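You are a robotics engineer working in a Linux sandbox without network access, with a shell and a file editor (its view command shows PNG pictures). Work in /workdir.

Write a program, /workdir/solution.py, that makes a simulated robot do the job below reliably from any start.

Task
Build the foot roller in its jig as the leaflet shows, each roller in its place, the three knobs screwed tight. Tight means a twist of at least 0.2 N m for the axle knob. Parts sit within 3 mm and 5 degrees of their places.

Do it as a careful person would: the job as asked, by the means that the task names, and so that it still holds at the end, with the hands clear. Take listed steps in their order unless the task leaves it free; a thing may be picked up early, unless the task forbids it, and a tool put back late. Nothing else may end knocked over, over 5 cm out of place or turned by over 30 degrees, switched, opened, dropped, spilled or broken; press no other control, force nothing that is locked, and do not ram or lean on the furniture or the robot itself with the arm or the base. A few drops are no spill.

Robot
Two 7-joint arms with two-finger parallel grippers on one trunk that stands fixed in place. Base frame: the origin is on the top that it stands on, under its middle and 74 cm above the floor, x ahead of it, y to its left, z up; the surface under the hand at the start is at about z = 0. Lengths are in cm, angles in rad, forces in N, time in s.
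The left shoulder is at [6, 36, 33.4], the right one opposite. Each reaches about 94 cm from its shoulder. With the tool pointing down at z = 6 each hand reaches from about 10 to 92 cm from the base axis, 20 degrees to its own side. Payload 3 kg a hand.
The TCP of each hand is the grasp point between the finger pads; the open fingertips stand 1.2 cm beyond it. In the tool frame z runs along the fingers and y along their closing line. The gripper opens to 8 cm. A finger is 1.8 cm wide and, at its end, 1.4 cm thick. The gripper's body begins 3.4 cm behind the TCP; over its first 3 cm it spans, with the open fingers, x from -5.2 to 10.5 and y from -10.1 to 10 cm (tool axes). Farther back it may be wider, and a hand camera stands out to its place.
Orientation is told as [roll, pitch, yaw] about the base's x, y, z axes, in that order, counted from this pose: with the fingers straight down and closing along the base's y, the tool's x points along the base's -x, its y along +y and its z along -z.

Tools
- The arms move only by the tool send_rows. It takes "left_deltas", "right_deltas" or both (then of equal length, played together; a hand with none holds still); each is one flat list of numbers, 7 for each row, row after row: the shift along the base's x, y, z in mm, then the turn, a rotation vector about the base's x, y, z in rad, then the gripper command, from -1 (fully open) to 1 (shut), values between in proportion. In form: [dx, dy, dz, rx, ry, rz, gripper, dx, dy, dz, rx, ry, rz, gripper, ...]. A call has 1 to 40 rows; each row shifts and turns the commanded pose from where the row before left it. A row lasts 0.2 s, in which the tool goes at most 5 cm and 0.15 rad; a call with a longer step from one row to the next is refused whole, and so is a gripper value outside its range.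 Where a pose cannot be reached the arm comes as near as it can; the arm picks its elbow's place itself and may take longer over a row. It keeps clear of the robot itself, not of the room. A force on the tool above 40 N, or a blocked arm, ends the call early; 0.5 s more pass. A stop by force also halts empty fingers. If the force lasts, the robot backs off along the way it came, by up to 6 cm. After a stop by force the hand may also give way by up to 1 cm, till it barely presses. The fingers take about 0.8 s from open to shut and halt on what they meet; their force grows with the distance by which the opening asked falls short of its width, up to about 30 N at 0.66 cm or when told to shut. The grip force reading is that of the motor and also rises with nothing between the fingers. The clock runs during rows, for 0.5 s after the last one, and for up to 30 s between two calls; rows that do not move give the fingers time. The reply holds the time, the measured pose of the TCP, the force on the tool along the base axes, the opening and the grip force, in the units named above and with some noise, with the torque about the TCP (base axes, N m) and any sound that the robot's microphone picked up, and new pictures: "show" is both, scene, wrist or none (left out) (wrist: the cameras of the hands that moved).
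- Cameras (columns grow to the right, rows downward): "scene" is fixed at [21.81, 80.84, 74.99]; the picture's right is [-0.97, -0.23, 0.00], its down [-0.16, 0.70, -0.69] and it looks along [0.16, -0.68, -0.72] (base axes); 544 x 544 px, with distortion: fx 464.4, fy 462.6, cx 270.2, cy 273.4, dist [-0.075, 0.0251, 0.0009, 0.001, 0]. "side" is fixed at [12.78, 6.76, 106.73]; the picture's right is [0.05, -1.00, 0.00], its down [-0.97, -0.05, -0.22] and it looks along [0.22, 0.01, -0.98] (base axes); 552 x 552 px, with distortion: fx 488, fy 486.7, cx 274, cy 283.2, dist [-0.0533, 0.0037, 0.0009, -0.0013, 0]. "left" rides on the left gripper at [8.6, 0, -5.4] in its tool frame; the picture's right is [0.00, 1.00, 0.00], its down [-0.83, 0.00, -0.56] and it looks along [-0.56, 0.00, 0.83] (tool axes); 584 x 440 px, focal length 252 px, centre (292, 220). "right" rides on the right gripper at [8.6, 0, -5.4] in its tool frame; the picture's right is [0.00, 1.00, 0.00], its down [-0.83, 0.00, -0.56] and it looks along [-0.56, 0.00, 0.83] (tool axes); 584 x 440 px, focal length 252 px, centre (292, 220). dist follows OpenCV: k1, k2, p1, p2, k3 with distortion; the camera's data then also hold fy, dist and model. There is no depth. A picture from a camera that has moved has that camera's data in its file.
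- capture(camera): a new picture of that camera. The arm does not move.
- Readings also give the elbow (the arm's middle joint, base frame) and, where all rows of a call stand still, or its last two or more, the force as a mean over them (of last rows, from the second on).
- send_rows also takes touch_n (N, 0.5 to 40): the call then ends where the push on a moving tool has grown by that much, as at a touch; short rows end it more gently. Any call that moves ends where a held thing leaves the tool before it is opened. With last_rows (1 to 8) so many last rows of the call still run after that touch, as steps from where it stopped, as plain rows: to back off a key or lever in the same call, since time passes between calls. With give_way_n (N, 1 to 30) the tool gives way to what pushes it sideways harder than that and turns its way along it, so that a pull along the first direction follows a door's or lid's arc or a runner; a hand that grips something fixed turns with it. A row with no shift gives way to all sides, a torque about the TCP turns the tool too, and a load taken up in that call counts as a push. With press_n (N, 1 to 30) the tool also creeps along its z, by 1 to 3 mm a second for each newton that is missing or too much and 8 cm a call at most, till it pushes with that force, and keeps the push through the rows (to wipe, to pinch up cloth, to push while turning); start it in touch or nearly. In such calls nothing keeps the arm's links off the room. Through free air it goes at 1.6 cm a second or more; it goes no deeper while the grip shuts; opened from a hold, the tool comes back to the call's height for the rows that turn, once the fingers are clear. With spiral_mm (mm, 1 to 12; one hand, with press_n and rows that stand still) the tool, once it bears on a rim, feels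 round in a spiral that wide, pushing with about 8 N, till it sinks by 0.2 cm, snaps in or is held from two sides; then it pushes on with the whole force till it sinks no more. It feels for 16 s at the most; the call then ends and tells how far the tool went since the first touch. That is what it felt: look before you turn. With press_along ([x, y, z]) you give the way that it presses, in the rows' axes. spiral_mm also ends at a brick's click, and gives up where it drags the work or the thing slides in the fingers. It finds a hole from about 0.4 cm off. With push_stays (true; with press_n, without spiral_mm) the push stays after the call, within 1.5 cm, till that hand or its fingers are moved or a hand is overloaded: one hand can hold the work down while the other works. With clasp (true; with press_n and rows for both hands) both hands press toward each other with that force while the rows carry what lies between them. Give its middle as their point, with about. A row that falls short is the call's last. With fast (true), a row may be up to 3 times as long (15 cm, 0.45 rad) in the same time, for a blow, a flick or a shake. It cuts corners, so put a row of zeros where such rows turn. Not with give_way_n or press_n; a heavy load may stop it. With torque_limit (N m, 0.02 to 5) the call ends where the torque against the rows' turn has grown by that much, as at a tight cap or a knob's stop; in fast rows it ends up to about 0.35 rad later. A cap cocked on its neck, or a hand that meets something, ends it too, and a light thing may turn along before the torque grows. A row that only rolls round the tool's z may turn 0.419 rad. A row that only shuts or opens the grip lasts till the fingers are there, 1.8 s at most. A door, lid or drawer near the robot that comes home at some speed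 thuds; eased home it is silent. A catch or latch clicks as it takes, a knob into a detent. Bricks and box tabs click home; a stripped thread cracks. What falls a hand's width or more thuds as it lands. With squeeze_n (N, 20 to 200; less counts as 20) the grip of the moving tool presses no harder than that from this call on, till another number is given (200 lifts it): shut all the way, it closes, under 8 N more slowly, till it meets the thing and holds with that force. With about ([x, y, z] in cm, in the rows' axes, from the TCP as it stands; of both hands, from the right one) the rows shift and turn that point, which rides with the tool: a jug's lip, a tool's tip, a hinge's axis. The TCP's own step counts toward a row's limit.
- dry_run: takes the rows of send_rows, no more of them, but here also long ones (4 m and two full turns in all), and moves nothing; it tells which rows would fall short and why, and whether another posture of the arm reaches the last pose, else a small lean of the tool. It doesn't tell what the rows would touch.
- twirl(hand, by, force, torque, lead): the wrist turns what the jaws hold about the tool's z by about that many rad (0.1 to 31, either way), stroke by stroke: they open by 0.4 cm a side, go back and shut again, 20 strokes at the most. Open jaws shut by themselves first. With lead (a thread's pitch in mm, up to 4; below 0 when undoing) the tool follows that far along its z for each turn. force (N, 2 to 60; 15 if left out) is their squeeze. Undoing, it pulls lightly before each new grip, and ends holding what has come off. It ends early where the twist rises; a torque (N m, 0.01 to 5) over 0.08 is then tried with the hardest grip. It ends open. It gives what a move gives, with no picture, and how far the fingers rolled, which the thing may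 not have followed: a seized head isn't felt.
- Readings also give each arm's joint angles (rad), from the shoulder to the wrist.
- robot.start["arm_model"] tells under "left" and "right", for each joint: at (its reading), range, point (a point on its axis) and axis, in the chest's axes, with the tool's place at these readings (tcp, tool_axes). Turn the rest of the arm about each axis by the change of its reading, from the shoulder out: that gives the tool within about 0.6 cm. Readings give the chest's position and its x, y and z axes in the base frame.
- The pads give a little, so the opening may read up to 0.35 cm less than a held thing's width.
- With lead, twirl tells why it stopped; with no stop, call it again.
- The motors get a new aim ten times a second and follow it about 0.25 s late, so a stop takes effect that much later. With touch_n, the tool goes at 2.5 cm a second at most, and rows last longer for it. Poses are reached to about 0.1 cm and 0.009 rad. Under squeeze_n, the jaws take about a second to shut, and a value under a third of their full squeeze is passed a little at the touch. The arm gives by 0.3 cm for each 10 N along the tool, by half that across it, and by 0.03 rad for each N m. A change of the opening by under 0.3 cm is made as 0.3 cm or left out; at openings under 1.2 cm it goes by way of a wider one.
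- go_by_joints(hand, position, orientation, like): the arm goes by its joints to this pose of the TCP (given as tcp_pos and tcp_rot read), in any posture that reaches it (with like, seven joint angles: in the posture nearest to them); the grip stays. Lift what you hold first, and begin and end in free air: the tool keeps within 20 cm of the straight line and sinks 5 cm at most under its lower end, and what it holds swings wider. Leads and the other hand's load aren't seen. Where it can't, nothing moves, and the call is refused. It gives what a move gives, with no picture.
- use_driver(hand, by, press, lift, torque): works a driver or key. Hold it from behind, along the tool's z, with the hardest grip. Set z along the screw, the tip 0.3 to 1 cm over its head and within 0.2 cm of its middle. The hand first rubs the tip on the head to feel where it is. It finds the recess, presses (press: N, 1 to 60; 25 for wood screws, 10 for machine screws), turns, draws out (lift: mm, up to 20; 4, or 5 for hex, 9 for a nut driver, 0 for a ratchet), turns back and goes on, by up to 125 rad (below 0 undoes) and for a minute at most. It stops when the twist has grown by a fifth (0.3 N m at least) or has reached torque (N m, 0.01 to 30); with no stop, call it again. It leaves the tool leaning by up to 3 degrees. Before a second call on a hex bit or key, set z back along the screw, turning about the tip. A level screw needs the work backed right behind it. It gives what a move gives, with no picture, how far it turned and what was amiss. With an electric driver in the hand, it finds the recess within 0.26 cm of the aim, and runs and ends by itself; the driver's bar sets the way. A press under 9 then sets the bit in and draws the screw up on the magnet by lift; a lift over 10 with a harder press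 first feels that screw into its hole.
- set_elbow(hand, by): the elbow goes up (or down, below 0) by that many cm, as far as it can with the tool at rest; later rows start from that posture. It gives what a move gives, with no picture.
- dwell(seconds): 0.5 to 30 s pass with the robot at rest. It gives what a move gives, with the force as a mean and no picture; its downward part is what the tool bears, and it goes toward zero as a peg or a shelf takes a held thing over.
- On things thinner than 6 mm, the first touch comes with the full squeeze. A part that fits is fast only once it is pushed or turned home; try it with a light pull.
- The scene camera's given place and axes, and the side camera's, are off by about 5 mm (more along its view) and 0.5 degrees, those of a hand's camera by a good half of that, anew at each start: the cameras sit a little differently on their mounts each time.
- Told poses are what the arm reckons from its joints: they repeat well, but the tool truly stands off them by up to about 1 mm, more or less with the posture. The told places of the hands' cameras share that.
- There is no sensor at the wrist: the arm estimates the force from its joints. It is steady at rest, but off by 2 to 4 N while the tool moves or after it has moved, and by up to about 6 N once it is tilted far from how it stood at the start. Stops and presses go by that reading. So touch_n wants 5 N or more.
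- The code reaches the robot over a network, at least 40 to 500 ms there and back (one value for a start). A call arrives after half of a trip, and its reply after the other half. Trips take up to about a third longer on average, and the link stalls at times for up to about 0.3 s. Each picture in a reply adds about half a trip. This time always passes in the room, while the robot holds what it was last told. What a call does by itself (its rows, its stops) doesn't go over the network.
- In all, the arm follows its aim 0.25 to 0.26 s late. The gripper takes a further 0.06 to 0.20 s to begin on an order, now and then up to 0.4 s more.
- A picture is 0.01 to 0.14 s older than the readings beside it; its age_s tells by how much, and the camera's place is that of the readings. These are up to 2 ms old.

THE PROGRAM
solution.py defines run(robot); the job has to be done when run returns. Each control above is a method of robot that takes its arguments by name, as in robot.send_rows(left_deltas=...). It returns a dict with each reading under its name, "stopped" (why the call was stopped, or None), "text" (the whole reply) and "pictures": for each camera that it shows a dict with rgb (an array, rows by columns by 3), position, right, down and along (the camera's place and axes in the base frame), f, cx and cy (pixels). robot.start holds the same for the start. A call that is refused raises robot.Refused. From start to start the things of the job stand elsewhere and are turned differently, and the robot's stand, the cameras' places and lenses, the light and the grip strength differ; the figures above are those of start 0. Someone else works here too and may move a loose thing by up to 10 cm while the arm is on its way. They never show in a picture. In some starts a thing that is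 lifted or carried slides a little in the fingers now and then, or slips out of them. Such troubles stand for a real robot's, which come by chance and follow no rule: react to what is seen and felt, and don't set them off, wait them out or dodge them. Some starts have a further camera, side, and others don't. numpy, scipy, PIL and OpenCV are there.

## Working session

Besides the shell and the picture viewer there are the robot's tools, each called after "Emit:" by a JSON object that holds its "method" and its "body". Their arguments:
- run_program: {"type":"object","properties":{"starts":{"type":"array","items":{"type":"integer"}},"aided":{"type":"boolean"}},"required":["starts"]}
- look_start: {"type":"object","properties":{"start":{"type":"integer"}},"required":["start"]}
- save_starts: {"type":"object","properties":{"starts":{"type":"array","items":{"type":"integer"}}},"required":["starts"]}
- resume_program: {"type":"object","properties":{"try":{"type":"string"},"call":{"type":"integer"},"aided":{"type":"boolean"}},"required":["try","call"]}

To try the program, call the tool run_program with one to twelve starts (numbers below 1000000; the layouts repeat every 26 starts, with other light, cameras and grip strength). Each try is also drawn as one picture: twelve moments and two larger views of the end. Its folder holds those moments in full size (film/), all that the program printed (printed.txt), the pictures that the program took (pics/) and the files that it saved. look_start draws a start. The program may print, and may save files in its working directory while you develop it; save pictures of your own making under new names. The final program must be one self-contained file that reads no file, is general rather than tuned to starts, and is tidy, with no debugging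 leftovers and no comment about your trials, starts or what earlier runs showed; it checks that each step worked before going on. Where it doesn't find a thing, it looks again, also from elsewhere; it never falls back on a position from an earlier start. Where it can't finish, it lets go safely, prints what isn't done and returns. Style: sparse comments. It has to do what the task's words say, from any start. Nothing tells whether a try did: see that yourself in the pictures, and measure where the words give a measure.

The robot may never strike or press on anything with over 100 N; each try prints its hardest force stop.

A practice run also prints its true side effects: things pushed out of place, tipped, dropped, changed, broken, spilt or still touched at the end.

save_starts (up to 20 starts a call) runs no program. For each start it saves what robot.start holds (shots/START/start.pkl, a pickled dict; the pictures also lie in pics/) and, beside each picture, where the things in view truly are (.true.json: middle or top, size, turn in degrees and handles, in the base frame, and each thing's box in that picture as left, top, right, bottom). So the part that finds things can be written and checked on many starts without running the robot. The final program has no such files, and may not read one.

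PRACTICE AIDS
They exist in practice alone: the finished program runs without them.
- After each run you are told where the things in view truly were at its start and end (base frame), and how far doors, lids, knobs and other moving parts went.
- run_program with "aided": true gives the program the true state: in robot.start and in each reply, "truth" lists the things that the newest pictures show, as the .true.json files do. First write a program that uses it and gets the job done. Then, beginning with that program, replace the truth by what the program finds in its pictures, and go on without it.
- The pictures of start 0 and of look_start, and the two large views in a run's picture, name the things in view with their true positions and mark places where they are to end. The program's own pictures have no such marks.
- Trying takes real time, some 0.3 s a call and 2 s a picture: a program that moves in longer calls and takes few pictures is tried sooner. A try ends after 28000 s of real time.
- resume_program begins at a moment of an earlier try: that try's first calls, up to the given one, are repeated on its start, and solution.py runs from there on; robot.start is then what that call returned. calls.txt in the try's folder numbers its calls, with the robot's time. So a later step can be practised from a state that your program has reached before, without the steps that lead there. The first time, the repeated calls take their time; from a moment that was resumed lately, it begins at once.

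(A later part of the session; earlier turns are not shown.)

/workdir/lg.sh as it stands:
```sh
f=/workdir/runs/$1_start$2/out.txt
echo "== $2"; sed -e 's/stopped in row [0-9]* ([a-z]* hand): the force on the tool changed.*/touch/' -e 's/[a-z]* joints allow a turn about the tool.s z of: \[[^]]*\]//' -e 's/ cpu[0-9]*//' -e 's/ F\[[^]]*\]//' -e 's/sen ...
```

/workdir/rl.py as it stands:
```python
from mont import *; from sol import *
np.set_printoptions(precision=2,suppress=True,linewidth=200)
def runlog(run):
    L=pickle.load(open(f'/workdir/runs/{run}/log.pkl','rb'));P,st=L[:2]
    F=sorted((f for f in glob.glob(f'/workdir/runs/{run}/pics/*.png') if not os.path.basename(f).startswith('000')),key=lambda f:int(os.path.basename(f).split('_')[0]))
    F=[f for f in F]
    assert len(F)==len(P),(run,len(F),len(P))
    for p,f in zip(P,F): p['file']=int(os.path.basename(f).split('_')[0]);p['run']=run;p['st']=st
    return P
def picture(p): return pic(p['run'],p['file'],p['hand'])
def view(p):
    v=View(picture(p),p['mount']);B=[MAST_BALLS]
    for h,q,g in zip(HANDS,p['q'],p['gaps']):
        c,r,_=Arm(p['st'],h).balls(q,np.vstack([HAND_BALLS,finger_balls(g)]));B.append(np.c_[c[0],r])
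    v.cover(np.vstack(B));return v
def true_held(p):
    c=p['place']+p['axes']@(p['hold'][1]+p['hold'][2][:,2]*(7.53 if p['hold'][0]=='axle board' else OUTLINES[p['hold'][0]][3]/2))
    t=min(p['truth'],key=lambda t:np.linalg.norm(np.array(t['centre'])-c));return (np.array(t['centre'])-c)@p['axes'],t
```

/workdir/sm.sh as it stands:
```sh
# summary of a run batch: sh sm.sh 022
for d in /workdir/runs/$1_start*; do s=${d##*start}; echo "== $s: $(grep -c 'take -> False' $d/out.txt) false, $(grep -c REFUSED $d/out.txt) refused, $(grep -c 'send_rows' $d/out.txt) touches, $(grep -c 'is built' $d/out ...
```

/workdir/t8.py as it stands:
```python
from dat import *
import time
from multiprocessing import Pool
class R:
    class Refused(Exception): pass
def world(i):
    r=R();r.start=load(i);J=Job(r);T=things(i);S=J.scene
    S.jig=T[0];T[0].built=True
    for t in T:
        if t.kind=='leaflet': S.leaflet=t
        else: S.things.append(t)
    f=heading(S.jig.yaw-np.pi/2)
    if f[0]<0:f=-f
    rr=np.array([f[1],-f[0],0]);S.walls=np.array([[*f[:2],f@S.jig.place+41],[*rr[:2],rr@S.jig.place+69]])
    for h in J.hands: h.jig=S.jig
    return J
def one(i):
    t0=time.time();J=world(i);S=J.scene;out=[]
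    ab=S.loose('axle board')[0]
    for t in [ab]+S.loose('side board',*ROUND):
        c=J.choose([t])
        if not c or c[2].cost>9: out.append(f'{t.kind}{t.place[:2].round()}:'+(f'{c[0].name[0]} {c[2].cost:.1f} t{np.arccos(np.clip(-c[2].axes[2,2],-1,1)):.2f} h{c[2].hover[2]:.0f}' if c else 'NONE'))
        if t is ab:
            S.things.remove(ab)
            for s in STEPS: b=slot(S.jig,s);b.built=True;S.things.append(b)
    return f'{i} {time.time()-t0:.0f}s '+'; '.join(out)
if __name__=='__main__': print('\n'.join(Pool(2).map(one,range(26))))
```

Emit:
{"method": "run_program", "body": {"starts": [69,30,53,42,72,25,101,102,103,104,105,106], "aided": true}}

```text
start 69: the program ran to its end; ended at 1205 s after 423 calls; force stops 0; side effects: none; picture: runs/033_start69/film.png
truly, at the start (base frame, cm): axle board middle [27.1, 51.2, 7.5], turned -126.0 degrees; side board middle [42.8, 39.7, 0.8], turned 94.0 degrees; fluted roller middle [42.0, -17.5, 1.8], turned 90.0 degrees; studded roller middle [22.5, 35.2, 1.8], turned -87.0 degrees; fluted roller middle [39.9, -4.0, 1.8], turned -137.0 degrees; studded roller middle [37.6, -27.8, 1.8], turned 122.0 degrees; ridged roller middle [15.9, -19.3, 1.8], turned -172.0 degrees; studded roller middle [32.2, 0.0, 1.8], turned -100.0 degrees; fluted roller middle [11.4, 4.9, 1.8], turned 98.0 degrees; studded roller middle [25.4, 4.6, 1.8], turned -98.0 degrees; fluted roller middle [22.8, -8.4, 1.8], turned 159.0 degrees; axle knob middle [44.8, 23.7, 0.9], turned 171.0 degrees; axle knob middle [27.3, 15.4, 0.9], turned -16.0 degrees; axle knob middle [27.8, -29.0, 0.9], turned -137.0 degrees; foot roller leaflet middle [66.5, 12.1, 13.3], turned -88.0 degrees
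truly, at the end (base frame, cm): axle board middle [37.5, 15.9, 8.3], turned -90.0 degrees; side board middle [37.5, 15.9, 14.1], turned -90.0 degrees; fluted roller middle [37.6, 10.1, 4.2], turned -179.0 degrees; studded roller middle [37.5, 15.9, 11.4], turned -177.0 degrees; fluted roller middle [37.4, 21.7, 4.2], turned 120.0 degrees; studded roller middle [37.5, 21.8, 7.8], turned 124.0 degrees; ridged roller middle [37.5, 16.0, 7.8], turned -142.0 degrees; studded roller middle [37.6, 10.2, 7.8], turned -37.0 degrees; fluted roller middle [37.5, 21.7, 11.4], turned 68.0 degrees; studded roller middle [37.5, 16.0, 4.2], turned 172.0 degrees; fluted roller middle [37.6, 10.2, 11.4], turned 71.0 degrees; axle knob middle [37.6, 10.1, 15.8], turned 90.0 degrees; axle knob middle [37.5, 15.9, 15.8], turned 66.0 degrees; axle knob middle [37.5, 21.7, 15.8], turned -50.0 degrees

start 30: the program ran to its end; ended at 1111 s after 448 calls; force stops 0; side effects: none; picture: runs/033_start30/film.png
truly, at the start (base frame, cm): axle board middle [25.5, 55.3, 7.5], turned -79.0 degrees; side board middle [38.8, 41.5, 0.8], turned 68.0 degrees; fluted roller middle [49.1, 10.5, 1.8], turned -22.0 degrees; studded roller middle [10.0, 11.1, 1.8], turned -101.0 degrees; fluted roller middle [55.3, -16.5, 1.8], turned 40.0 degrees; studded roller middle [44.3, -1.1, 1.8], turned -86.0 degrees; ridged roller middle [14.3, -4.9, 1.8], turned 137.0 degrees; studded roller middle [26.0, -13.0, 1.8], turned 76.0 degrees; fluted roller middle [38.0, -2.0, 1.8], turned -1.0 degrees; studded roller middle [39.6, -11.8, 1.8], turned -36.0 degrees; fluted roller middle [7.0, -17.8, 1.8], turned -97.0 degrees; axle knob middle [49.1, 26.4, 0.9], turned 91.0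 degrees; axle knob middle [31.4, 1.0, 0.9], turned 97.0 degrees; axle knob middle [27.1, 10.0, 0.9], turned 149.0 degrees; foot roller leaflet middle [66.1, 15.0, 13.3], turned -89.0 degrees
truly, at the end (base frame, cm): axle board middle [37.5, 16.0, 8.3], turned -90.0 degrees; side board middle [37.6, 15.9, 14.1], turned -90.0 degrees; fluted roller middle [37.5, 10.2, 11.4], turned -143.0 degrees; studded roller middle [37.5, 16.0, 11.4], turned 109.0 degrees; fluted roller middle [37.5, 10.2, 4.2], turned -180.0 degrees; studded roller middle [37.5, 16.0, 4.2], turned -162.0 degrees; ridged roller middle [37.6, 16.0, 7.8], turned 78.0 degrees; studded roller middle [37.5, 10.2, 7.8], turned 165.0 degrees; fluted roller middle [37.6, 21.7, 4.2], turned -45.0 degrees; studded roller middle [37.6, 21.8, 7.8], turned 52.0 degrees; fluted roller middle [37.6, 21.8, 11.4], turned 83.0 degrees; axle knob middle [37.5, 21.8, 15.8], turned -52.0 degrees; axle knob middle [37.5, 16.0, 15.8], turned -80.0 degrees; axle knob middle [37.5, 10.2, 15.8], turned 59.0 degrees; foot roller leaflet middle [66.1, 15.0, 13.3], turned -89.0 degrees

start 53: the program ran to its end; ended at 1076 s after 441 calls; force stops 0; side effects: none; picture: runs/033_start53/film.png
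truly, at the start (base frame, cm): axle board middle [17.9, 15.1, 7.5], turned -59.0 degrees; side board middle [49.8, 25.0, 0.8], turned 105.0 degrees; fluted roller middle [46.3, -13.5, 1.8], turned -7.0 degrees; studded roller middle [23.8, -36.7, 1.8], turned 169.0 degrees; fluted roller middle [29.2, -48.9, 1.8], turned -49.0 degrees; studded roller middle [56.3, -41.2, 1.8], turned -49.0 degrees; ridged roller middle [25.6, -10.1, 1.8], turned -12.0 degrees; studded roller middle [31.9, -22.9, 1.8], turned 45.0 degrees; fluted roller middle [13.5, -20.3, 1.8], turned 72.0 degrees; studded roller middle [47.1, 2.8, 1.8], turned 177.0 degrees; fluted roller middle [48.6, -47.1, 1.8], turned -143.0 degrees; axle knob middle [13.4, -4.0, 0.9], turned -179.0 degrees; axle knob middle [21.3, -1.1, 0.9], turned 137.0 degrees; axle knob middle [39.0, 11.3, 0.9], turned -114.0 degrees; foot roller leaflet middle [64.9, -9.1, 13.3], turned -95.0 degrees
truly, at the end (base frame, cm): axle board middle [37.5, -4.0, 8.3], turned -90.0 degrees; side board middle [37.5, -4.1, 14.1], turned 90.0 degrees; fluted roller middle [37.4, -9.9, 4.2], turned 51.0 degrees; studded roller middle [37.5, -4.0, 11.4], turned -102.0 degrees; fluted roller middle [37.6, 1.8, 11.4], turned 42.0 degrees; studded roller middle [37.4, -9.8, 7.8], turned -50.0 degrees; ridged roller middle [37.5, -4.0, 7.8], turned 63.0 degrees; studded roller middle [37.5, 1.8, 7.8], turned -42.0 degrees; fluted roller middle [37.4, -9.8, 11.4], turned 102.0 degrees; studded roller middle [37.5, -4.0, 4.2], turned -64.0 degrees; fluted roller middle [37.5, 1.7, 4.2], turned -117.0 degrees; axle knob middle [37.5, 1.8, 15.8], turned 130.0 degrees; axle knob middle [37.5, -9.8, 15.8], turned -156.0 degrees; axle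 knob middle [37.5, -4.0, 15.8], turned -119.0 degrees; foot roller leaflet middle [64.9, -9.1, 13.3], turned -95.0 degrees

start 42: the program ran to its end; ended at 1194 s after 506 calls; force stops 0; side effects: none; picture: runs/033_start42/film.png
truly, at the start (base frame, cm): axle board middle [26.8, 41.8, 7.5], turned -107.0 degrees; side board middle [21.3, 21.6, 0.8], turned 2.0 degrees; fluted roller middle [39.4, -33.2, 1.8], turned 52.0 degrees; studded roller middle [22.8, -14.2, 1.8], turned -152.0 degrees; fluted roller middle [28.5, 7.2, 1.8], turned -162.0 degrees; studded roller middle [21.4, 13.2, 1.8], turned 160.0 degrees; ridged roller middle [14.6, -22.1, 1.8], turned 43.0 degrees; studded roller middle [53.8, -21.2, 1.8], turned -135.0 degrees; fluted roller middle [33.7, -9.4, 1.8], turned -177.0 degrees; studded roller middle [24.1, -26.0, 1.8], turned -51.0 degrees; fluted roller middle [16.8, 5.6, 1.8], turned -2.0 degrees; axle knob middle [42.1, 21.1, 0.9], turned -118.0 degrees; axle knob middle [42.3, 32.8, 0.9], turned -149.0 degrees; axle knob middle [29.3, -19.4, 0.9], turned 24.0 degrees; foot roller leaflet middle [57.9, 9.2, 13.3], turned -91.0 degrees
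truly, at the end (base frame, cm): axle board middle [37.5, 6.0, 8.3], turned -90.0 degrees; side board middle [37.6, 5.9, 14.1], turned -89.0 degrees; fluted roller middle [37.4, 11.7, 4.2], turned 38.0 degrees; studded roller middle [37.6, 0.1, 7.8], turned 76.0 degrees; fluted roller middle [37.5, 11.8, 11.4], turned 107.0 degrees; studded roller middle [37.5, 5.9, 4.2], turned 48.0 degrees; ridged roller middle [37.6, 6.0, 7.8], turned 82.0 degrees; studded roller middle [37.5, 11.7, 7.8], turned -134.0 degrees; fluted roller middle [37.6, 0.2, 4.2], turned -146.0 degrees; studded roller middle [37.6, 5.9, 11.4], turned 10.0 degrees; fluted roller middle [37.6, 0.1, 11.4], turned 59.0 degrees; axle knob middle [37.5, 11.8, 15.8], turned 97.0 degrees; axle knob middle [37.6, 0.2, 15.8], turned 113.0 degrees; axle knob middle [37.5, 6.0, 15.8], turned 152.0 degrees; foot roller leaflet middle [57.9, 9.2, 13.3], turned -91.0 degrees

start 72: the program ran to its end; ended at 859 s after 524 calls; force stops 0; side effects: none; picture: runs/033_start72/film.png
truly, at the start (base frame, cm): axle board middle [27.3, 41.9, 7.5], turned -71.0 degrees; side board middle [46.8, 43.9, 0.8], turned -54.0 degrees; fluted roller middle [32.1, -3.4, 1.8], turned -85.0 degrees; studded roller middle [21.7, -15.6, 1.8], turned 155.0 degrees; fluted roller middle [30.4, -12.0, 1.8], turned -4.0 degrees; studded roller middle [12.6, -18.9, 1.8], turned 101.0 degrees; ridged roller middle [22.0, -6.7, 1.8], turned 99.0 degrees; studded roller middle [40.5, -25.3, 1.8], turned 140.0 degrees; fluted roller middle [25.3, 10.1, 1.8], turned 93.0 degrees; studded roller middle [40.4, -15.5, 1.8], turned 133.0 degrees; fluted roller middle [42.4, -5.2, 1.8], turned -173.0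 degrees; axle knob middle [17.4, 14.4, 0.9], turned -60.0 degrees; axle knob middle [22.5, 15.7, 0.9], turned -169.0 degrees; axle knob middle [44.1, 23.2, 0.9], turned 16.0 degrees; foot roller leaflet middle [58.4, 6.0, 13.3], turned -90.0 degrees
truly, at the end (base frame, cm): axle board middle [37.6, 16.0, 8.3], turned -90.0 degrees; side board middle [46.8, 43.9, 0.8], turned -54.0 degrees; fluted roller middle [37.5, 21.7, 4.2], turned 35.0 degrees; studded roller middle [37.5, 16.0, 4.2], turned 36.0 degrees; fluted roller middle [30.4, -12.0, 1.8], turned -4.0 degrees; studded roller middle [37.6, 21.8, 7.8], turned 123.0 degrees; ridged roller middle [37.5, 16.0, 7.8], turned 69.0 degrees; studded roller middle [37.5, 10.1, 7.8], turned -118.0 degrees; fluted roller middle [37.6, 10.1, 4.2], turned 52.0 degrees; studded roller middle [44.0, 4.1, 2.1], turned -47.0 degrees; fluted roller middle [37.5, 10.2, 11.4], turned -99.0 degrees; axle knob middle [17.4, 14.4, 0.9], turned -60.0 degrees; axle knob middle [22.5, 15.7, 0.9], turned -169.0 degrees; axle knob middle [52.0, -24.1, 0.9], turned 106.0 degrees

start 25: the program ran to its end; ended at 1325 s after 457 calls; force stops 0; side effects: none; picture: runs/033_start25/film.png
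truly, at the start (base frame, cm): axle board middle [26.9, 36.5, 7.5], turned -162.0 degrees; side board middle [46.0, 34.5, 0.8], turned 97.0 degrees; fluted roller middle [33.3, -8.3, 1.8], turned 42.0 degrees; studded roller middle [10.9, 4.8, 1.8], turned 114.0 degrees; fluted roller middle [25.4, -28.6, 1.8], turned -178.0 degrees; studded roller middle [55.7, -22.3, 1.8], turned -63.0 degrees; ridged roller middle [21.0, -16.4, 1.8], turned 35.0 degrees; studded roller middle [34.0, -32.5, 1.8], turned 15.0 degrees; fluted roller middle [20.5, -7.0, 1.8], turned -2.0 degrees; studded roller middle [46.6, -4.1, 1.8], turned -149.0 degrees; fluted roller middle [42.7, -16.3, 1.8], turned -99.0 degrees; axle knob middle [24.5, 20.9, 0.9], turned 16.0 degrees; axle knob middle [39.7, -9.7, 0.9], turned 91.0 degrees; axle knob middle [27.5, 6.8, 0.9], turned -42.0 degrees; foot roller leaflet middle [64.8, 14.0, 13.3], turned -90.0 degrees
truly, at the end (base frame, cm): axle board middle [37.5, 10.9, 8.3], turned -90.0 degrees; side board middle [37.5, 11.0, 14.1], turned -90.0 degrees; fluted roller middle [37.5, 16.7, 4.2], turned -77.0 degrees; studded roller middle [37.6, 10.9, 11.4], turned -36.0 degrees; fluted roller middle [37.5, 16.7, 11.4], turned -104.0 degrees; studded roller middle [37.5, 10.9, 4.2], turned -92.0 degrees; ridged roller middle [37.6, 10.9, 7.8], turned -55.0 degrees; studded roller middle [37.6, 16.8, 7.8], turned 60.0 degrees; fluted roller middle [37.6, 5.1, 11.4], turned -106.0 degrees; studded roller middle [37.6, 5.1, 7.8], turned 168.0 degrees; fluted roller middle [37.6, 5.2, 4.2], turned -56.0 degrees; axle knob middle [37.5, 16.7, 15.8], turned -19.0 degrees; axle knob middle [37.6, 5.1, 15.8], turned -3.0 degrees; axle knob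 middle [37.5, 10.9, 15.8], turned -135.0 degrees

start 101: the program ran to its end; ended at 1240 s after 510 calls; force stops 0; side effects: none; picture: runs/033_start101/film.png
truly, at the start (base frame, cm): axle board middle [27.7, 3.6, 7.5], turned 88.0 degrees; side board middle [36.7, 4.2, 0.8], turned -94.0 degrees; fluted roller middle [24.2, -40.2, 1.8], turned -91.0 degrees; studded roller middle [11.6, -64.9, 1.8], turned -5.0 degrees; fluted roller middle [34.9, -51.2, 1.8], turned 86.0 degrees; studded roller middle [24.7, -19.8, 1.8], turned -149.0 degrees; ridged roller middle [30.7, -40.5, 1.8], turned -6.0 degrees; studded roller middle [26.5, -69.1, 1.8], turned 6.0 degrees; fluted roller middle [19.6, -47.6, 1.8], turned 58.0 degrees; studded roller middle [22.6, -31.4, 1.8], turned 66.0 degrees; fluted roller middle [38.1, -43.9, 1.8], turned 38.0 degrees; axle knob middle [51.9, -6.5, 0.9], turned 2.0 degrees; axle knob middle [47.6, -25.4, 0.9], turned 75.0 degrees; axle knob middle [16.8, -54.6, 0.9], turned 8.0 degrees; foot roller leaflet middle [63.2, -31.6, 13.3], turned -98.0 degrees
truly, at the end (base frame, cm): axle board middle [37.5, -24.0, 8.3], turned 90.0 degrees; side board middle [37.6, -24.1, 14.1], turned -90.0 degrees; fluted roller middle [37.5, -18.3, 11.4], turned 150.0 degrees; studded roller middle [37.5, -24.1, 11.4], turned 130.0 degrees; fluted roller middle [37.5, -18.3, 4.2], turned -167.0 degrees; studded roller middle [37.6, -29.8, 7.8], turned 149.0 degrees; ridged roller middle [37.5, -24.1, 7.8], turned -66.0 degrees; studded roller middle [37.6, -24.1, 4.2], turned 96.0 degrees; fluted roller middle [37.6, -29.8, 11.4], turned -46.0 degrees; studded roller middle [37.6, -18.3, 7.8], turned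 140.0 degrees; fluted roller middle [37.6, -29.9, 4.2], turned 99.0 degrees; axle knob middle [37.6, -29.8, 15.8], turned -107.0 degrees; axle knob middle [37.5, -18.2, 15.8], turned 118.0 degrees; axle knob middle [37.5, -24.0, 15.8], turned 64.0 degrees

start 102: the program ran to its end; ended at 1140 s after 423 calls; force stops 0; side effects: none; picture: runs/033_start102/film.png
truly, at the start (base frame, cm): axle board middle [22.1, 35.8, 7.5], turned 62.0 degrees; side board middle [47.1, 24.7, 0.8], turned 98.0 degrees; fluted roller middle [12.8, -4.7, 1.8], turned 102.0 degrees; studded roller middle [45.9, 7.0, 1.8], turned 84.0 degrees; fluted roller middle [16.6, -14.1, 1.8], turned 3.0 degrees; studded roller middle [24.3, 20.9, 1.8], turned 114.0 degrees; ridged roller middle [31.5, -17.2, 1.8], turned 134.0 degrees; studded roller middle [38.5, -10.9, 1.8], turned 84.0 degrees; fluted roller middle [38.6, -29.3, 1.8], turned -111.0 degrees; studded roller middle [46.3, -2.5, 1.8], turned -100.0 degrees; fluted roller middle [39.9, -19.9, 1.8], turned -84.0 degrees; axle knob middle [23.8, 12.9, 0.9], turned -29.0 degrees; axle knob middle [17.1, 8.9, 0.9], turned 139.0 degrees; axle knob middle [26.2, -2.5, 0.9], turned -87.0 degrees; foot roller leaflet middle [66.0, 6.4, 13.3], turned -91.0 degrees
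truly, at the end (base frame, cm): axle board middle [37.5, 10.9, 8.3], turned 90.0 degrees; side board middle [37.5, 11.0, 14.1], turned 90.0 degrees; fluted roller middle [37.4, 16.7, 11.4], turned 29.0 degrees; studded roller middle [37.5, 11.0, 11.4], turned 175.0 degrees; fluted roller middle [37.6, 5.2, 11.4], turned -86.0 degrees; studded roller middle [37.6, 5.1, 7.8], turned 13.0 degrees; ridged roller middle [37.6, 10.9, 7.8], turned 91.0 degrees; studded roller middle [37.4, 16.8, 7.8], turned 35.0 degrees; fluted roller middle [37.4, 16.7, 4.2], turned -110.0 degrees; studded roller middle [37.5, 10.9, 4.2], turned -175.0 degrees; fluted roller middle [37.6, 5.2, 4.2], turned -22.0 degrees; axle knob middle [37.5, 5.1, 15.8], turned -165.0 degrees; axle knob middle [37.5, 16.7, 15.8], turned 28.0 degrees; axle knob middle [37.5, 10.9, 15.8], turned -164.0 degrees

start 103: the program ran to its end; ended at 1098 s after 404 calls; force stops 0; side effects: none; picture: runs/033_start103/film.png
truly, at the start (base frame, cm): axle board middle [26.9, 36.5, 7.5], turned -162.0 degrees; side board middle [46.0, 34.5, 0.8], turned 97.0 degrees; fluted roller middle [33.3, -8.3, 1.8], turned 42.0 degrees; studded roller middle [10.9, 4.8, 1.8], turned 114.0 degrees; fluted roller middle [25.4, -28.6, 1.8], turned -178.0 degrees; studded roller middle [55.7, -22.3, 1.8], turned -63.0 degrees; ridged roller middle [21.0, -16.4, 1.8], turned 35.0 degrees; studded roller middle [34.0, -32.5, 1.8], turned 15.0 degrees; fluted roller middle [20.5, -7.0, 1.8], turned -2.0 degrees; studded roller middle [46.6, -4.1, 1.8], turned -149.0 degrees; fluted roller middle [42.7, -16.3, 1.8], turned -99.0 degrees; axle knob middle [24.5, 20.9, 0.9], turned 16.0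 degrees; axle knob middle [39.7, -9.7, 0.9], turned 91.0 degrees; axle knob middle [27.5, 6.8, 0.9], turned -42.0 degrees; foot roller leaflet middle [64.8, 14.0, 13.3], turned -90.0 degrees
truly, at the end (base frame, cm): axle board middle [37.5, 11.0, 8.3], turned -90.0 degrees; side board middle [37.5, 11.1, 14.1], turned -90.0 degrees; fluted roller middle [37.6, 16.8, 4.2], turned -78.0 degrees; studded roller middle [37.5, 11.0, 11.4], turned -37.0 degrees; fluted roller middle [37.5, 16.8, 11.4], turned -104.0 degrees; studded roller middle [37.5, 11.1, 4.2], turned -138.0 degrees; ridged roller middle [37.6, 11.0, 7.8], turned -57.0 degrees; studded roller middle [37.6, 16.8, 7.8], turned 30.0 degrees; fluted roller middle [37.4, 5.2, 11.4], turned -18.0 degrees; studded roller middle [37.4, 5.2, 7.8], turned 134.0 degrees; fluted roller middle [37.4, 5.2, 4.2], turned -85.0 degrees; axle knob middle [37.5, 11.0, 15.8], turned -19.0 degrees; axle knob middle [37.5, 5.2, 15.8], turned 13.0 degrees; axle knob middle [37.5, 16.8, 15.8], turned -140.0 degrees; foot roller leaflet middle [64.8, 14.0, 13.3], turned -90.0 degrees

start 104: the program ran to its end; ended at 1158 s after 490 calls; force stops 0; side effects: none; picture: runs/033_start104/film.png
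truly, at the start (base frame, cm): axle board middle [33.8, 34.6, 7.5], turned -173.0 degrees; side board middle [34.3, 48.4, 0.8], turned 15.0 degrees; fluted roller middle [24.9, -8.1, 1.8], turned 139.0 degrees; studded roller middle [36.6, -26.4, 1.8], turned 96.0 degrees; fluted roller middle [19.8, -28.3, 1.8], turned 54.0 degrees; studded roller middle [37.7, -4.0, 1.8], turned 166.0 degrees; ridged roller middle [46.9, 1.3, 1.8], turned -2.0 degrees; studded roller middle [24.3, 6.3, 1.8], turned 34.0 degrees; fluted roller middle [11.4, 15.0, 1.8], turned 180.0 degrees; studded roller middle [48.5, 8.2, 1.8], turned 161.0 degrees; fluted roller middle [11.5, -14.3, 1.8], turned 163.0 degrees; axle knob middle [15.6, 0.1, 0.9], turned -144.0 degrees; axle knob middle [21.0, 16.7, 0.9], turned -109.0 degrees; axle knob middle [35.9, 2.2, 0.9], turned 163.0 degrees; foot roller leaflet middle [65.6, 17.6, 13.3], turned -93.0 degrees
truly, at the end (base frame, cm): axle board middle [37.5, 16.0, 8.3], turned -90.0 degrees; side board middle [37.5, 16.0, 14.1], turned -91.0 degrees; fluted roller middle [37.5, 10.2, 4.2], turned 19.0 degrees; studded roller middle [37.5, 21.8, 7.8], turned 140.0 degrees; fluted roller middle [37.5, 10.2, 11.4], turned 84.0 degrees; studded roller middle [37.5, 10.2, 7.8], turned 107.0 degrees; ridged roller middle [37.5, 16.0, 7.8], turned -44.0 degrees; studded roller middle [37.5, 15.9, 11.4], turned -130.0 degrees; fluted roller middle [37.5, 21.8, 4.2], turned 134.0 degrees; studded roller middle [37.5, 15.9, 4.2], turned 42.0 degrees; fluted roller middle [37.5, 21.8, 11.4], turned -76.0 degrees; axle knob middle [37.5, 16.0, 15.8], turned 119.0 degrees; axle knob middle [37.5, 10.2, 15.8], turned 148.0 degrees; axle knob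 middle [37.5, 21.8, 15.8], turned -73.0 degrees

start 105: the program ran to its end; ended at 1024 s after 436 calls; force stops 0; side effects: none; picture: runs/033_start105/film.png
truly, at the start (base frame, cm): axle board middle [17.9, 15.1, 7.5], turned -59.0 degrees; side board middle [49.8, 25.0, 0.8], turned 105.0 degrees; fluted roller middle [46.3, -13.5, 1.8], turned -7.0 degrees; studded roller middle [23.8, -36.7, 1.8], turned 169.0 degrees; fluted roller middle [29.2, -48.9, 1.8], turned -49.0 degrees; studded roller middle [56.3, -41.2, 1.8], turned -49.0 degrees; ridged roller middle [25.6, -10.1, 1.8], turned -12.0 degrees; studded roller middle [31.9, -22.9, 1.8], turned 45.0 degrees; fluted roller middle [13.5, -20.3, 1.8], turned 72.0 degrees; studded roller middle [47.1, 2.8, 1.8], turned 177.0 degrees; fluted roller middle [48.6, -47.1, 1.8], turned -143.0 degrees; axle knob middle [13.4, -4.0, 0.9], turned -179.0 degrees; axle knob middle [21.3, -1.1, 0.9], turned 137.0 degrees; axle knob middle [39.0, 11.3, 0.9], turned -114.0 degrees; foot roller leaflet middle [64.9, -9.1, 13.3], turned -95.0 degrees
truly, at the end (base frame, cm): axle board middle [37.5, -4.0, 8.3], turned -90.0 degrees; side board middle [37.6, -3.9, 14.1], turned 89.0 degrees; fluted roller middle [37.5, -9.8, 4.2], turned 52.0 degrees; studded roller middle [37.5, -4.0, 11.4], turned -102.0 degrees; fluted roller middle [37.6, 1.8, 11.4], turned 55.0 degrees; studded roller middle [37.4, -9.8, 7.8], turned -51.0 degrees; ridged roller middle [37.4, -4.0, 7.8], turned 62.0 degrees; studded roller middle [37.6, 1.8, 7.8], turned -46.0 degrees; fluted roller middle [37.4, -9.8, 11.4], turned 102.0 degrees; studded roller middle [37.5, -4.1, 4.2], turned -64.0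 degrees; fluted roller middle [37.6, 1.7, 4.2], turned -129.0 degrees; axle knob middle [37.5, 1.8, 15.8], turned -90.0 degrees; axle knob middle [37.5, -9.8, 15.8], turned -141.0 degrees; axle knob middle [37.5, -4.0, 15.8], turned -121.0 degrees

start 106: the program ran to its end; ended at 1178 s after 409 calls; force stops 0; side effects: none; picture: runs/033_start106/film.png
truly, at the start (base frame, cm): axle board middle [23.3, 18.2, 7.5], turned -150.0 degrees; side board middle [41.4, 31.8, 0.8], turned -10.0 degrees; fluted roller middle [33.9, -14.0, 1.8], turned 118.0 degrees; studded roller middle [16.2, -13.3, 1.8], turned 83.0 degrees; fluted roller middle [22.9, -32.9, 1.8], turned 57.0 degrees; studded roller middle [49.8, 12.6, 1.8], turned 129.0 degrees; ridged roller middle [25.8, -9.3, 1.8], turned -120.0 degrees; studded roller middle [47.6, -1.5, 1.8], turned 174.0 degrees; fluted roller middle [32.2, -23.1, 1.8], turned -53.0 degrees; studded roller middle [27.7, 0.3, 1.8], turned -114.0 degrees; fluted roller middle [47.4, -27.3, 1.8], turned -157.0 degrees; axle knob middle [18.0, 5.7, 0.9], turned 63.0 degrees; axle knob middle [50.7, -15.7, 0.9], turned -124.0 degrees; axle knob middle [5.0, -19.0, 0.9], turned -121.0 degrees; foot roller leaflet middle [65.6, 17.3, 13.3], turned -90.0 degrees
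truly, at the end (base frame, cm): axle board middle [37.5, 5.9, 8.3], turned -90.0 degrees; side board middle [37.5, 5.9, 14.1], turned -90.0 degrees; fluted roller middle [37.5, 0.2, 4.2], turned 103.0 degrees; studded roller middle [37.6, 11.7, 7.8], turned -7.0 degrees; fluted roller middle [37.6, 11.7, 11.4], turned 132.0 degrees; studded roller middle [37.5, 6.0, 11.4], turned 68.0 degrees; ridged roller middle [37.5, 6.0, 7.8], turned 0.0 degrees; studded roller middle [37.5, 5.9, 4.2], turned 49.0 degrees; fluted roller middle [37.5, 0.1, 11.4], turned -157.0 degrees; studded roller middle [37.5, 0.2, 7.8], turned 156.0 degrees; fluted roller middle [37.5, 11.7, 4.2], turned -172.0 degrees; axle knob middle [37.5, 5.9, 15.8], turned 116.0 degrees; axle knob middle [37.5, 0.1, 15.8], turned -165.0 degrees; axle knob middle [37.5, 11.7, 15.8], turned -14.0 degrees
```

```bash
cd /workdir && sh sm.sh 033; sh lg.sh 033 72 220 | tail -70
```

```text
== 101: 2 false, 0 refused, 33 touches, 1 built, END 510 1240.0 cpu 70 low shares []
== 102: 2 false, 0 refused, 26 touches, 1 built, END 423 1139.6 cpu 46 low shares []
== 103: 1 false, 0 refused, 28 touches, 1 built, END 404 1098.2 cpu 32 low shares []
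== 104: 5 false, 0 refused, 30 touches, 1 built, END 490 1158.2 cpu 57 low shares []
 1 the fluted SLIP.;
== 105: 0 false, 0 refused, 34 touches, 1 built, END 436 1024.0 cpu 37 low shares []
 1 the axle board SLIP.;
== 106: 0 false, 0 refused, 27 touches, 1 built, END 409 1177.4 cpu 34 low shares []
 1 the studded SLIP.;
== 25: 6 false, 0 refused, 27 touches, 1 built, END 457 1324.8 cpu 98 low shares []
== 30: 2 false, 0 refused, 38 touches, 1 built, END 448 1110.4 cpu 39 low shares []
 1 the fluted SLIP.;
== 42: 0 false, 0 refused, 32 touches, 1 built, END 506 1194.0 cpu 61 low shares []
 1 the axle board part has shifted in the fingers.; 1 the axle board SLIP.; 1 the studded SLIP.; 1 the ridged SLIP.;
== 53: 2 false, 0 refused, 30 touches, 1 built, END 441 1076.0 cpu 42 low shares []
== 69: 0 false, 0 refused, 26 touches, 1 built, END 423 1204.4 cpu 38 low shares []
== 72: 0 false, 0 refused, 6 touches, 0 built, END 524 859.4 cpu 149 low shares []
 1 the fluted SLIP.; 1 the studded SLIP.; 6 no studded part is in reach.; 1 Stopped: no studded part is in reach. Not fitted: studded, fluted, side board, knob, knob, knob;
  mount [ 1.14 -0.4  -3.45] [0.16 0.18 0.1 ] (array([37.56, 16.  ,  0.  ]), np.float64(90.18))
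#26 t43 pic10 calibrate right
  mount [0.23 1.18 5.83] [0.13 0.09 0.05] (array([37.53, 15.95,  0.  ]), np.float64(89.95))
  missing set() 15
#41 t68 pic16 take right knob@[44.16 23.11] cost2.9 tilt0.00 yaw0.0
#52 t81 pic18 set_aside right
  #58 {'touch_n': 6} [ 51.99 -24.03  -0.02] gap 2.57 touch
#61 t96 pic18 fit axle board,0,0.8
#61 t96 pic18 take right axle board@[27.26 41.87] cost8.2 tilt0.30 yaw2.7
  #79 pic21 inhand axle board err(tool) [-0.06 -0.05 -0.02] tilt 1 yaw -90.0 vs 89.9
  #81 {'touch_n': 6} [37.45 15.94  0.64] gap 0.93 touch
  #82 {'touch_n': 9} [37.45 15.93  0.64] gap 0.93 touch
  #91 {'touch_n': 6} [37.53 15.98 17.09] gap 0.0 touch
  #92 {'touch_n': 9} [37.54 16.   17.09] gap 0.0 touch
#94 t142 pic22 fit fluted,-1,2.4
#94 t142 pic22 take right fluted@[25.28 10.01] cost0.1 tilt0.00 yaw2.1
  #106 {} [25.29 10.08 15.62] gap 0.99 stopped in row 6 (right hand): the held thing left the tool; the commanded pose is now the
Trying again: the fluted part slipped out of the fingers.
#107 t157 pic24 recover the fluted part slipped out of the fingers
  #110 POSTURE [ 0.58  0.02 -0.28  1.95  0.    1.18 -1.27] [ 1.1   0.02 -0.8   1.96  0.01  1.17 -1.28]
#113 t167 pic25 fit fluted,-1,2.4
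#113 t167 pic25 take right fluted@[26.07 11.22] cost0.1 tilt0.00 yaw2.4
#133 t196 pic28 fit studded,0,2.4
#133 t196 pic28 take left studded@[ 21.9  -15.65] cost0.2 tilt0.00 yaw0.5
#155 t232 pic31 fit fluted,1,2.4
#155 t232 pic31 take left fluted@[32.23 -3.41] cost0.1 tilt0.00 yaw-0.5
#175 t260 pic34 fit studded,-1,6.0
#175 t260 pic34 take right studded@[ 40.52 -15.51] cost0.2 tilt0.00 yaw2.4
  #189 POSTURE [ 0.68 -0.04  0.07  2.44 -0.    0.75 -1.25] [ 0.97  0.17  0.    2.15  0.    0.82 -0.6 ]
  #189 go_by_joints {} [41.17 -3.66 19.24] gap 0.0 stopped (right hand): the held thing left the tool; the commanded pose is now the measured
Trying again: the studded part slipped out of the fingers.
#190 t281 pic36 recover the studded part slipped out of the fingers
#203 t301 pic40 fit studded,-1,6.0
#203 t301 pic40 take left studded@[ 40.57 -25.29] cost0.2 tilt0.00 yaw2.9
#223 t329 pic43 fit ridged,0,6.0
#223 t329 pic43 take left ridged@[22.05 -6.75] cost0.1 tilt0.00 yaw-1.0
#243 t353 pic46 fit studded,1,6.0
#243 t353 pic46 take left studded@[ 12.79 -18.94] cost2.5 tilt0.00 yaw-1.8
#263 t380 pic49 fit fluted,-1,9.6
#263 t380 pic49 take right fluted@[42.41 -5.19] cost0.1 tilt0.00 yaw0.3
#283 t406 pic52 fit studded,0,9.6
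  #288 POSTURE [ 0.35 -0.   -0.35  1.69  0.    1.46 -2.26] [-0.   -0.    0.    1.69  0.    1.45 -2.26]
  #296 POSTURE [ 0.76  0.01  0.14  1.96 -0.01  1.17 -3.25] [ 0.1   0.02  0.8   1.96 -0.01  1.17 -3.25]
Trying again: no studded part is in reach.
#319 t476 pic66 recover no studded part is in reach
#319 t476 pic66 fit studded,0,9.6
Trying again: no studded part is in reach.
#350 t532 pic80 recover no studded part is in reach
#350 t532 pic80 fit studded,0,9.6
  #353 POSTURE [ 0.05 -0.    0.55  1.69  0.01  1.46 -2.27] [ 0.6  -0.    0.    1.69  0.    1.45 -2.26]
Trying again: no studded part is in reach.
#387 t602 pic94 recover no studded part is in reach
#387 t602 pic94 fit studded,0,9.6
  #388 POSTURE [ 0.14 -0.01  0.46  1.7   0.    1.45 -2.26] [ 0.6  -0.    0.    1.69  0.    1.45 -2.26]
Trying again: no studded part is in reach.
#422 t668 pic108 recover no studded part is in reach
#422 t668 pic108 fit studded,0,9.6
  #423 POSTURE [ 0.13 -0.    0.47  1.69  0.    1.46 -2.26] [ 0.6  -0.    0.    1.69  0.    1.45 -2.26]
Trying again: no studded part is in reach.
#455 t727 pic122 recover no studded part is in reach
#455 t727 pic122 fit studded,0,9.6
  #459 POSTURE [ 0.06 -0.    0.53  1.69  0.    1.45 -2.26] [ 0.6  -0.    0.    1.69  0.    1.45 -2.26]
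Trying again: no studded part is in reach.
#492 t798 pic136 recover no studded part is in reach
#492 t798 pic136 fit studded,0,9.6
  #493 POSTURE [ 0.13 -0.01  0.47  1.69  0.    1.45 -2.26] [ 0.6  -0.    0.    1.69  0.    1.45 -2.26]
#524 t859 pic150 stop
#524 t859 pic150 recover
Stopped: no studded part is in reach. Not fitted: studded, fluted, side board, knob, knob, knob
END 524 859.4 149.65502451 low shares []
```

View /workdir/runs/033_start72/film.png

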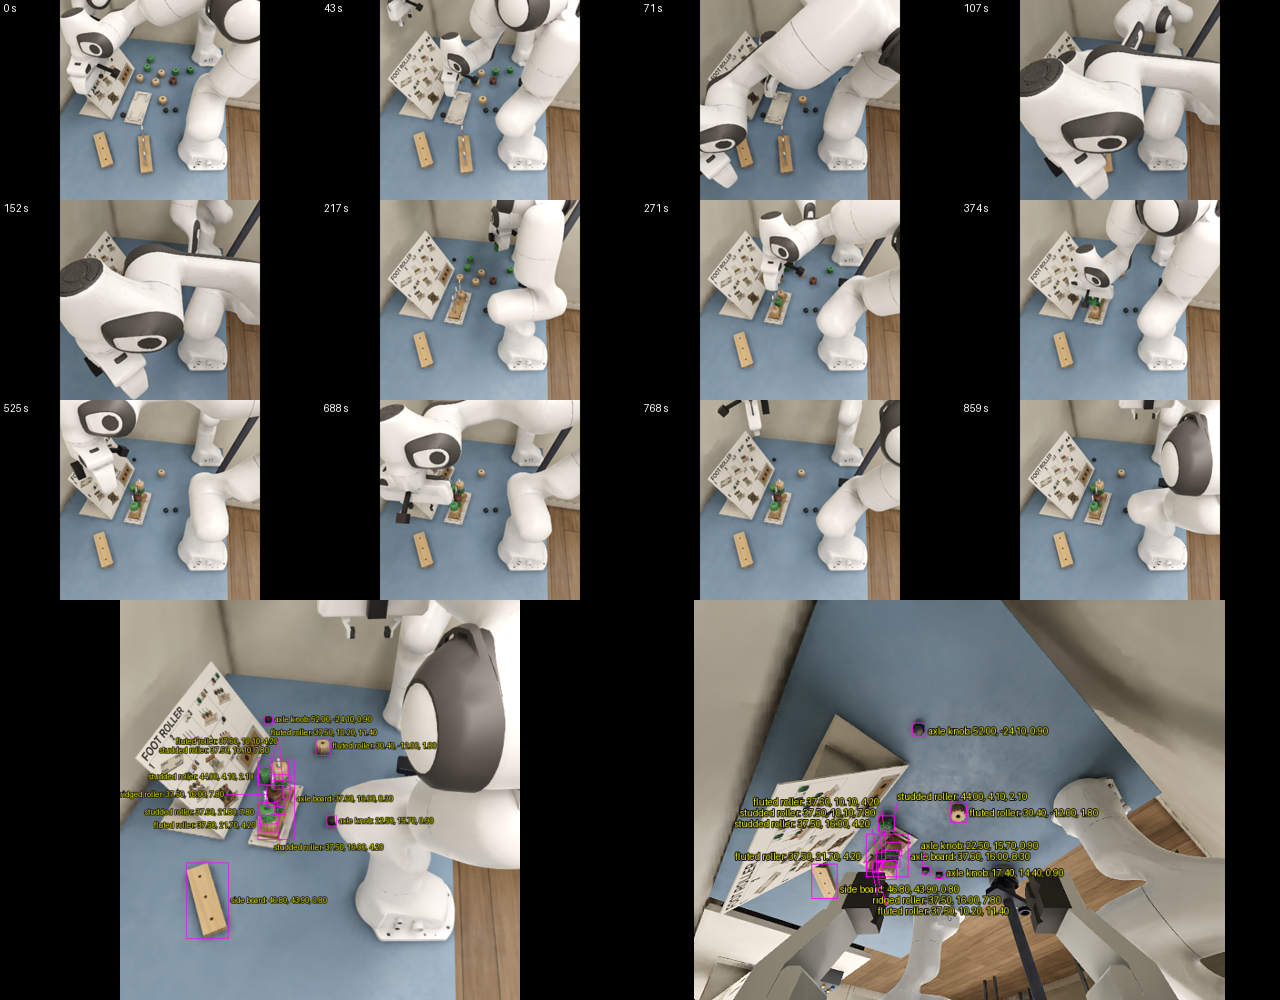

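```bash
cd /workdir && cat t46.py; cat t41.py | head -60; ls runs/033_start72/pics | sed -n '1,3p;100,104p'
```

```text
from rl import *
import sys
class R:
    class Refused(Exception): pass
def replay(run,upto):
    """scene from the pictures up to call number upto; arms as at that call"""
    P=runlog(run);r=R();r.start=dict(P[0]['st']);J=Job(r);S=J.scene
    C=pickle.load(open(f'runs/{run}/calls.pkl','rb'))
    for cam in ('scene','side','left','right'):
        try: v=View(pic(run,0,cam))
        except Exception as e: continue
        v.cover(J.robot_balls());S.chart(v)
    V=[view(p) for p in P if p['tag']=='survey']
    for v in V: S.chart(v)
    S.leaflet=find_leaflet(V,S.table)
    for p in P:
        if p['n']<=upto and not p['hold']:
            v=view(p);v.cover(solids=S.screens(False));S.update(v)
    for n,name,tag,k,r,aims in C:
        if n<=upto and 'left_tcp_pos' in r:
            for h in J.hands: h.read(r);h.aim=h.place,h.axes;h.opening=h.gap
    for h in J.hands: h.jig=S.jig
    return J
if __name__=='__main__':
    J=replay('026_start60',74);S=J.scene
    print([(t.kind,t.place[:2]) for t in S.things],S.leaflet.place,S.leaflet.yaw)
    for h in J.hands: print(h.q,h.place)
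    im=np.dstack([S.table*120]*3).astype(np.uint8);im[S.wall_distance(GROUND)<0]=(0,0,120)
    im[(S.distance((GROUND+UP).reshape(-1,3))<0).reshape(im.shape[:2])]=(0,255,255)
    for h,c in zip(J.hands,((255,0,0),(0,255,0))):
        for b in h.hull(): cv2.circle(im,(int((b[1]+104)/CELL),int((b[0]+16)/CELL)),int(b[3]/CELL),c,1)
        n,s=h.planner.free_nodes(h.tool_balls(),alone=True)
        for p in h.arm.forward(n)[0]: cv2.circle(im,(int((p[1]+104)/CELL),int((p[0]+16)/CELL)),2,c,-1)
    cv2.imwrite('v/a.png',cv2.resize(im[::-1,::-1],None,fx=2.5,fy=2.5))
from t8 import *
import sys
def one(a):
    i,seed=a;J=world(i);S=J.scene;rng=np.random.default_rng(seed);out=[]
    for k in range(25):
        kind=rng.choice(['fluted','fluted','knob']);lean=rng.choice([0,np.pi/2]) if kind!='knob' else rng.choice([0,np.pi/2,np.pi])
        n=rng.integers(1,11) if kind!='knob' else 12
        S.things=[S.jig,*(slot(S.jig,s) for s in STEPS[:n])]
        for t in S.things: t.built=True
        while True:
            p=np.array([rng.uniform(0,66),rng.uniform(-45,45),0]);t=Thing(kind,p,rng.uniform(0,6.28),lean)
            r=OUTLINES[kind][2]
            if S.distance(p[None]+UP*0.3)[0]>r-1.0 and not S.jig.covers(p,r) and min(np.linalg.norm(p[:2]-h.arm.shoulder[:2]) for h in J.hands)>11+r and (S.jig.covers(p,10) or rng.random()<0.25): break
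        S.things.append(t);c=J.choose([t])
        out.append((i,kind,lean,p,S.jig.place,c and c[2].cost,c and np.arccos(np.clip(-c[2].axes[2,2],-1,1)),t.yaw,(p-S.leaflet.place)@S.leaflet.axes))
    return out
if __name__=='__main__':
    R=sum(Pool(2).map(one,[(i,i) for i in range(26)]),[]);pickle.dump(R,open('v/mc.pkl','wb'))
    im=np.full((760,1800,3),255,np.uint8)
    for i,kind,lean,p,j,c,tilt,yaw,l in R:
        col=(0,0,255) if c is None else (0,160,0) if tilt<0.05 else (255,120,0)
        for o,q in ((0,(p-j+[37.5,0,0])),(900,p)):
            xy=(int(o+450-q[1]*9),int(700-q[0]*10))
            if lean==np.pi/2: d=heading(yaw+np.pi/2)*7;cv2.line(im,(int(xy[0]-d[1]),int(xy[1]-d[0])),(int(xy[0]+d[1]),int(xy[1]+d[0])),col,5 if kind!='knob' else 2)
            else: cv2.circle(im,xy,6 if kind!='knob' else 3,col,-1 if not lean else 1)
    cv2.rectangle(im,(450-100,700-423),(450+100,700-327),(0,0,0),1)
    cv2.imwrite('v/a.png',im);print(len(R),sum(r[5] is None for r in R))
000_left.json
000_left.png
000_right.json
279_left.png
284_left.json
284_left.png
286_left.json
286_left.png
```

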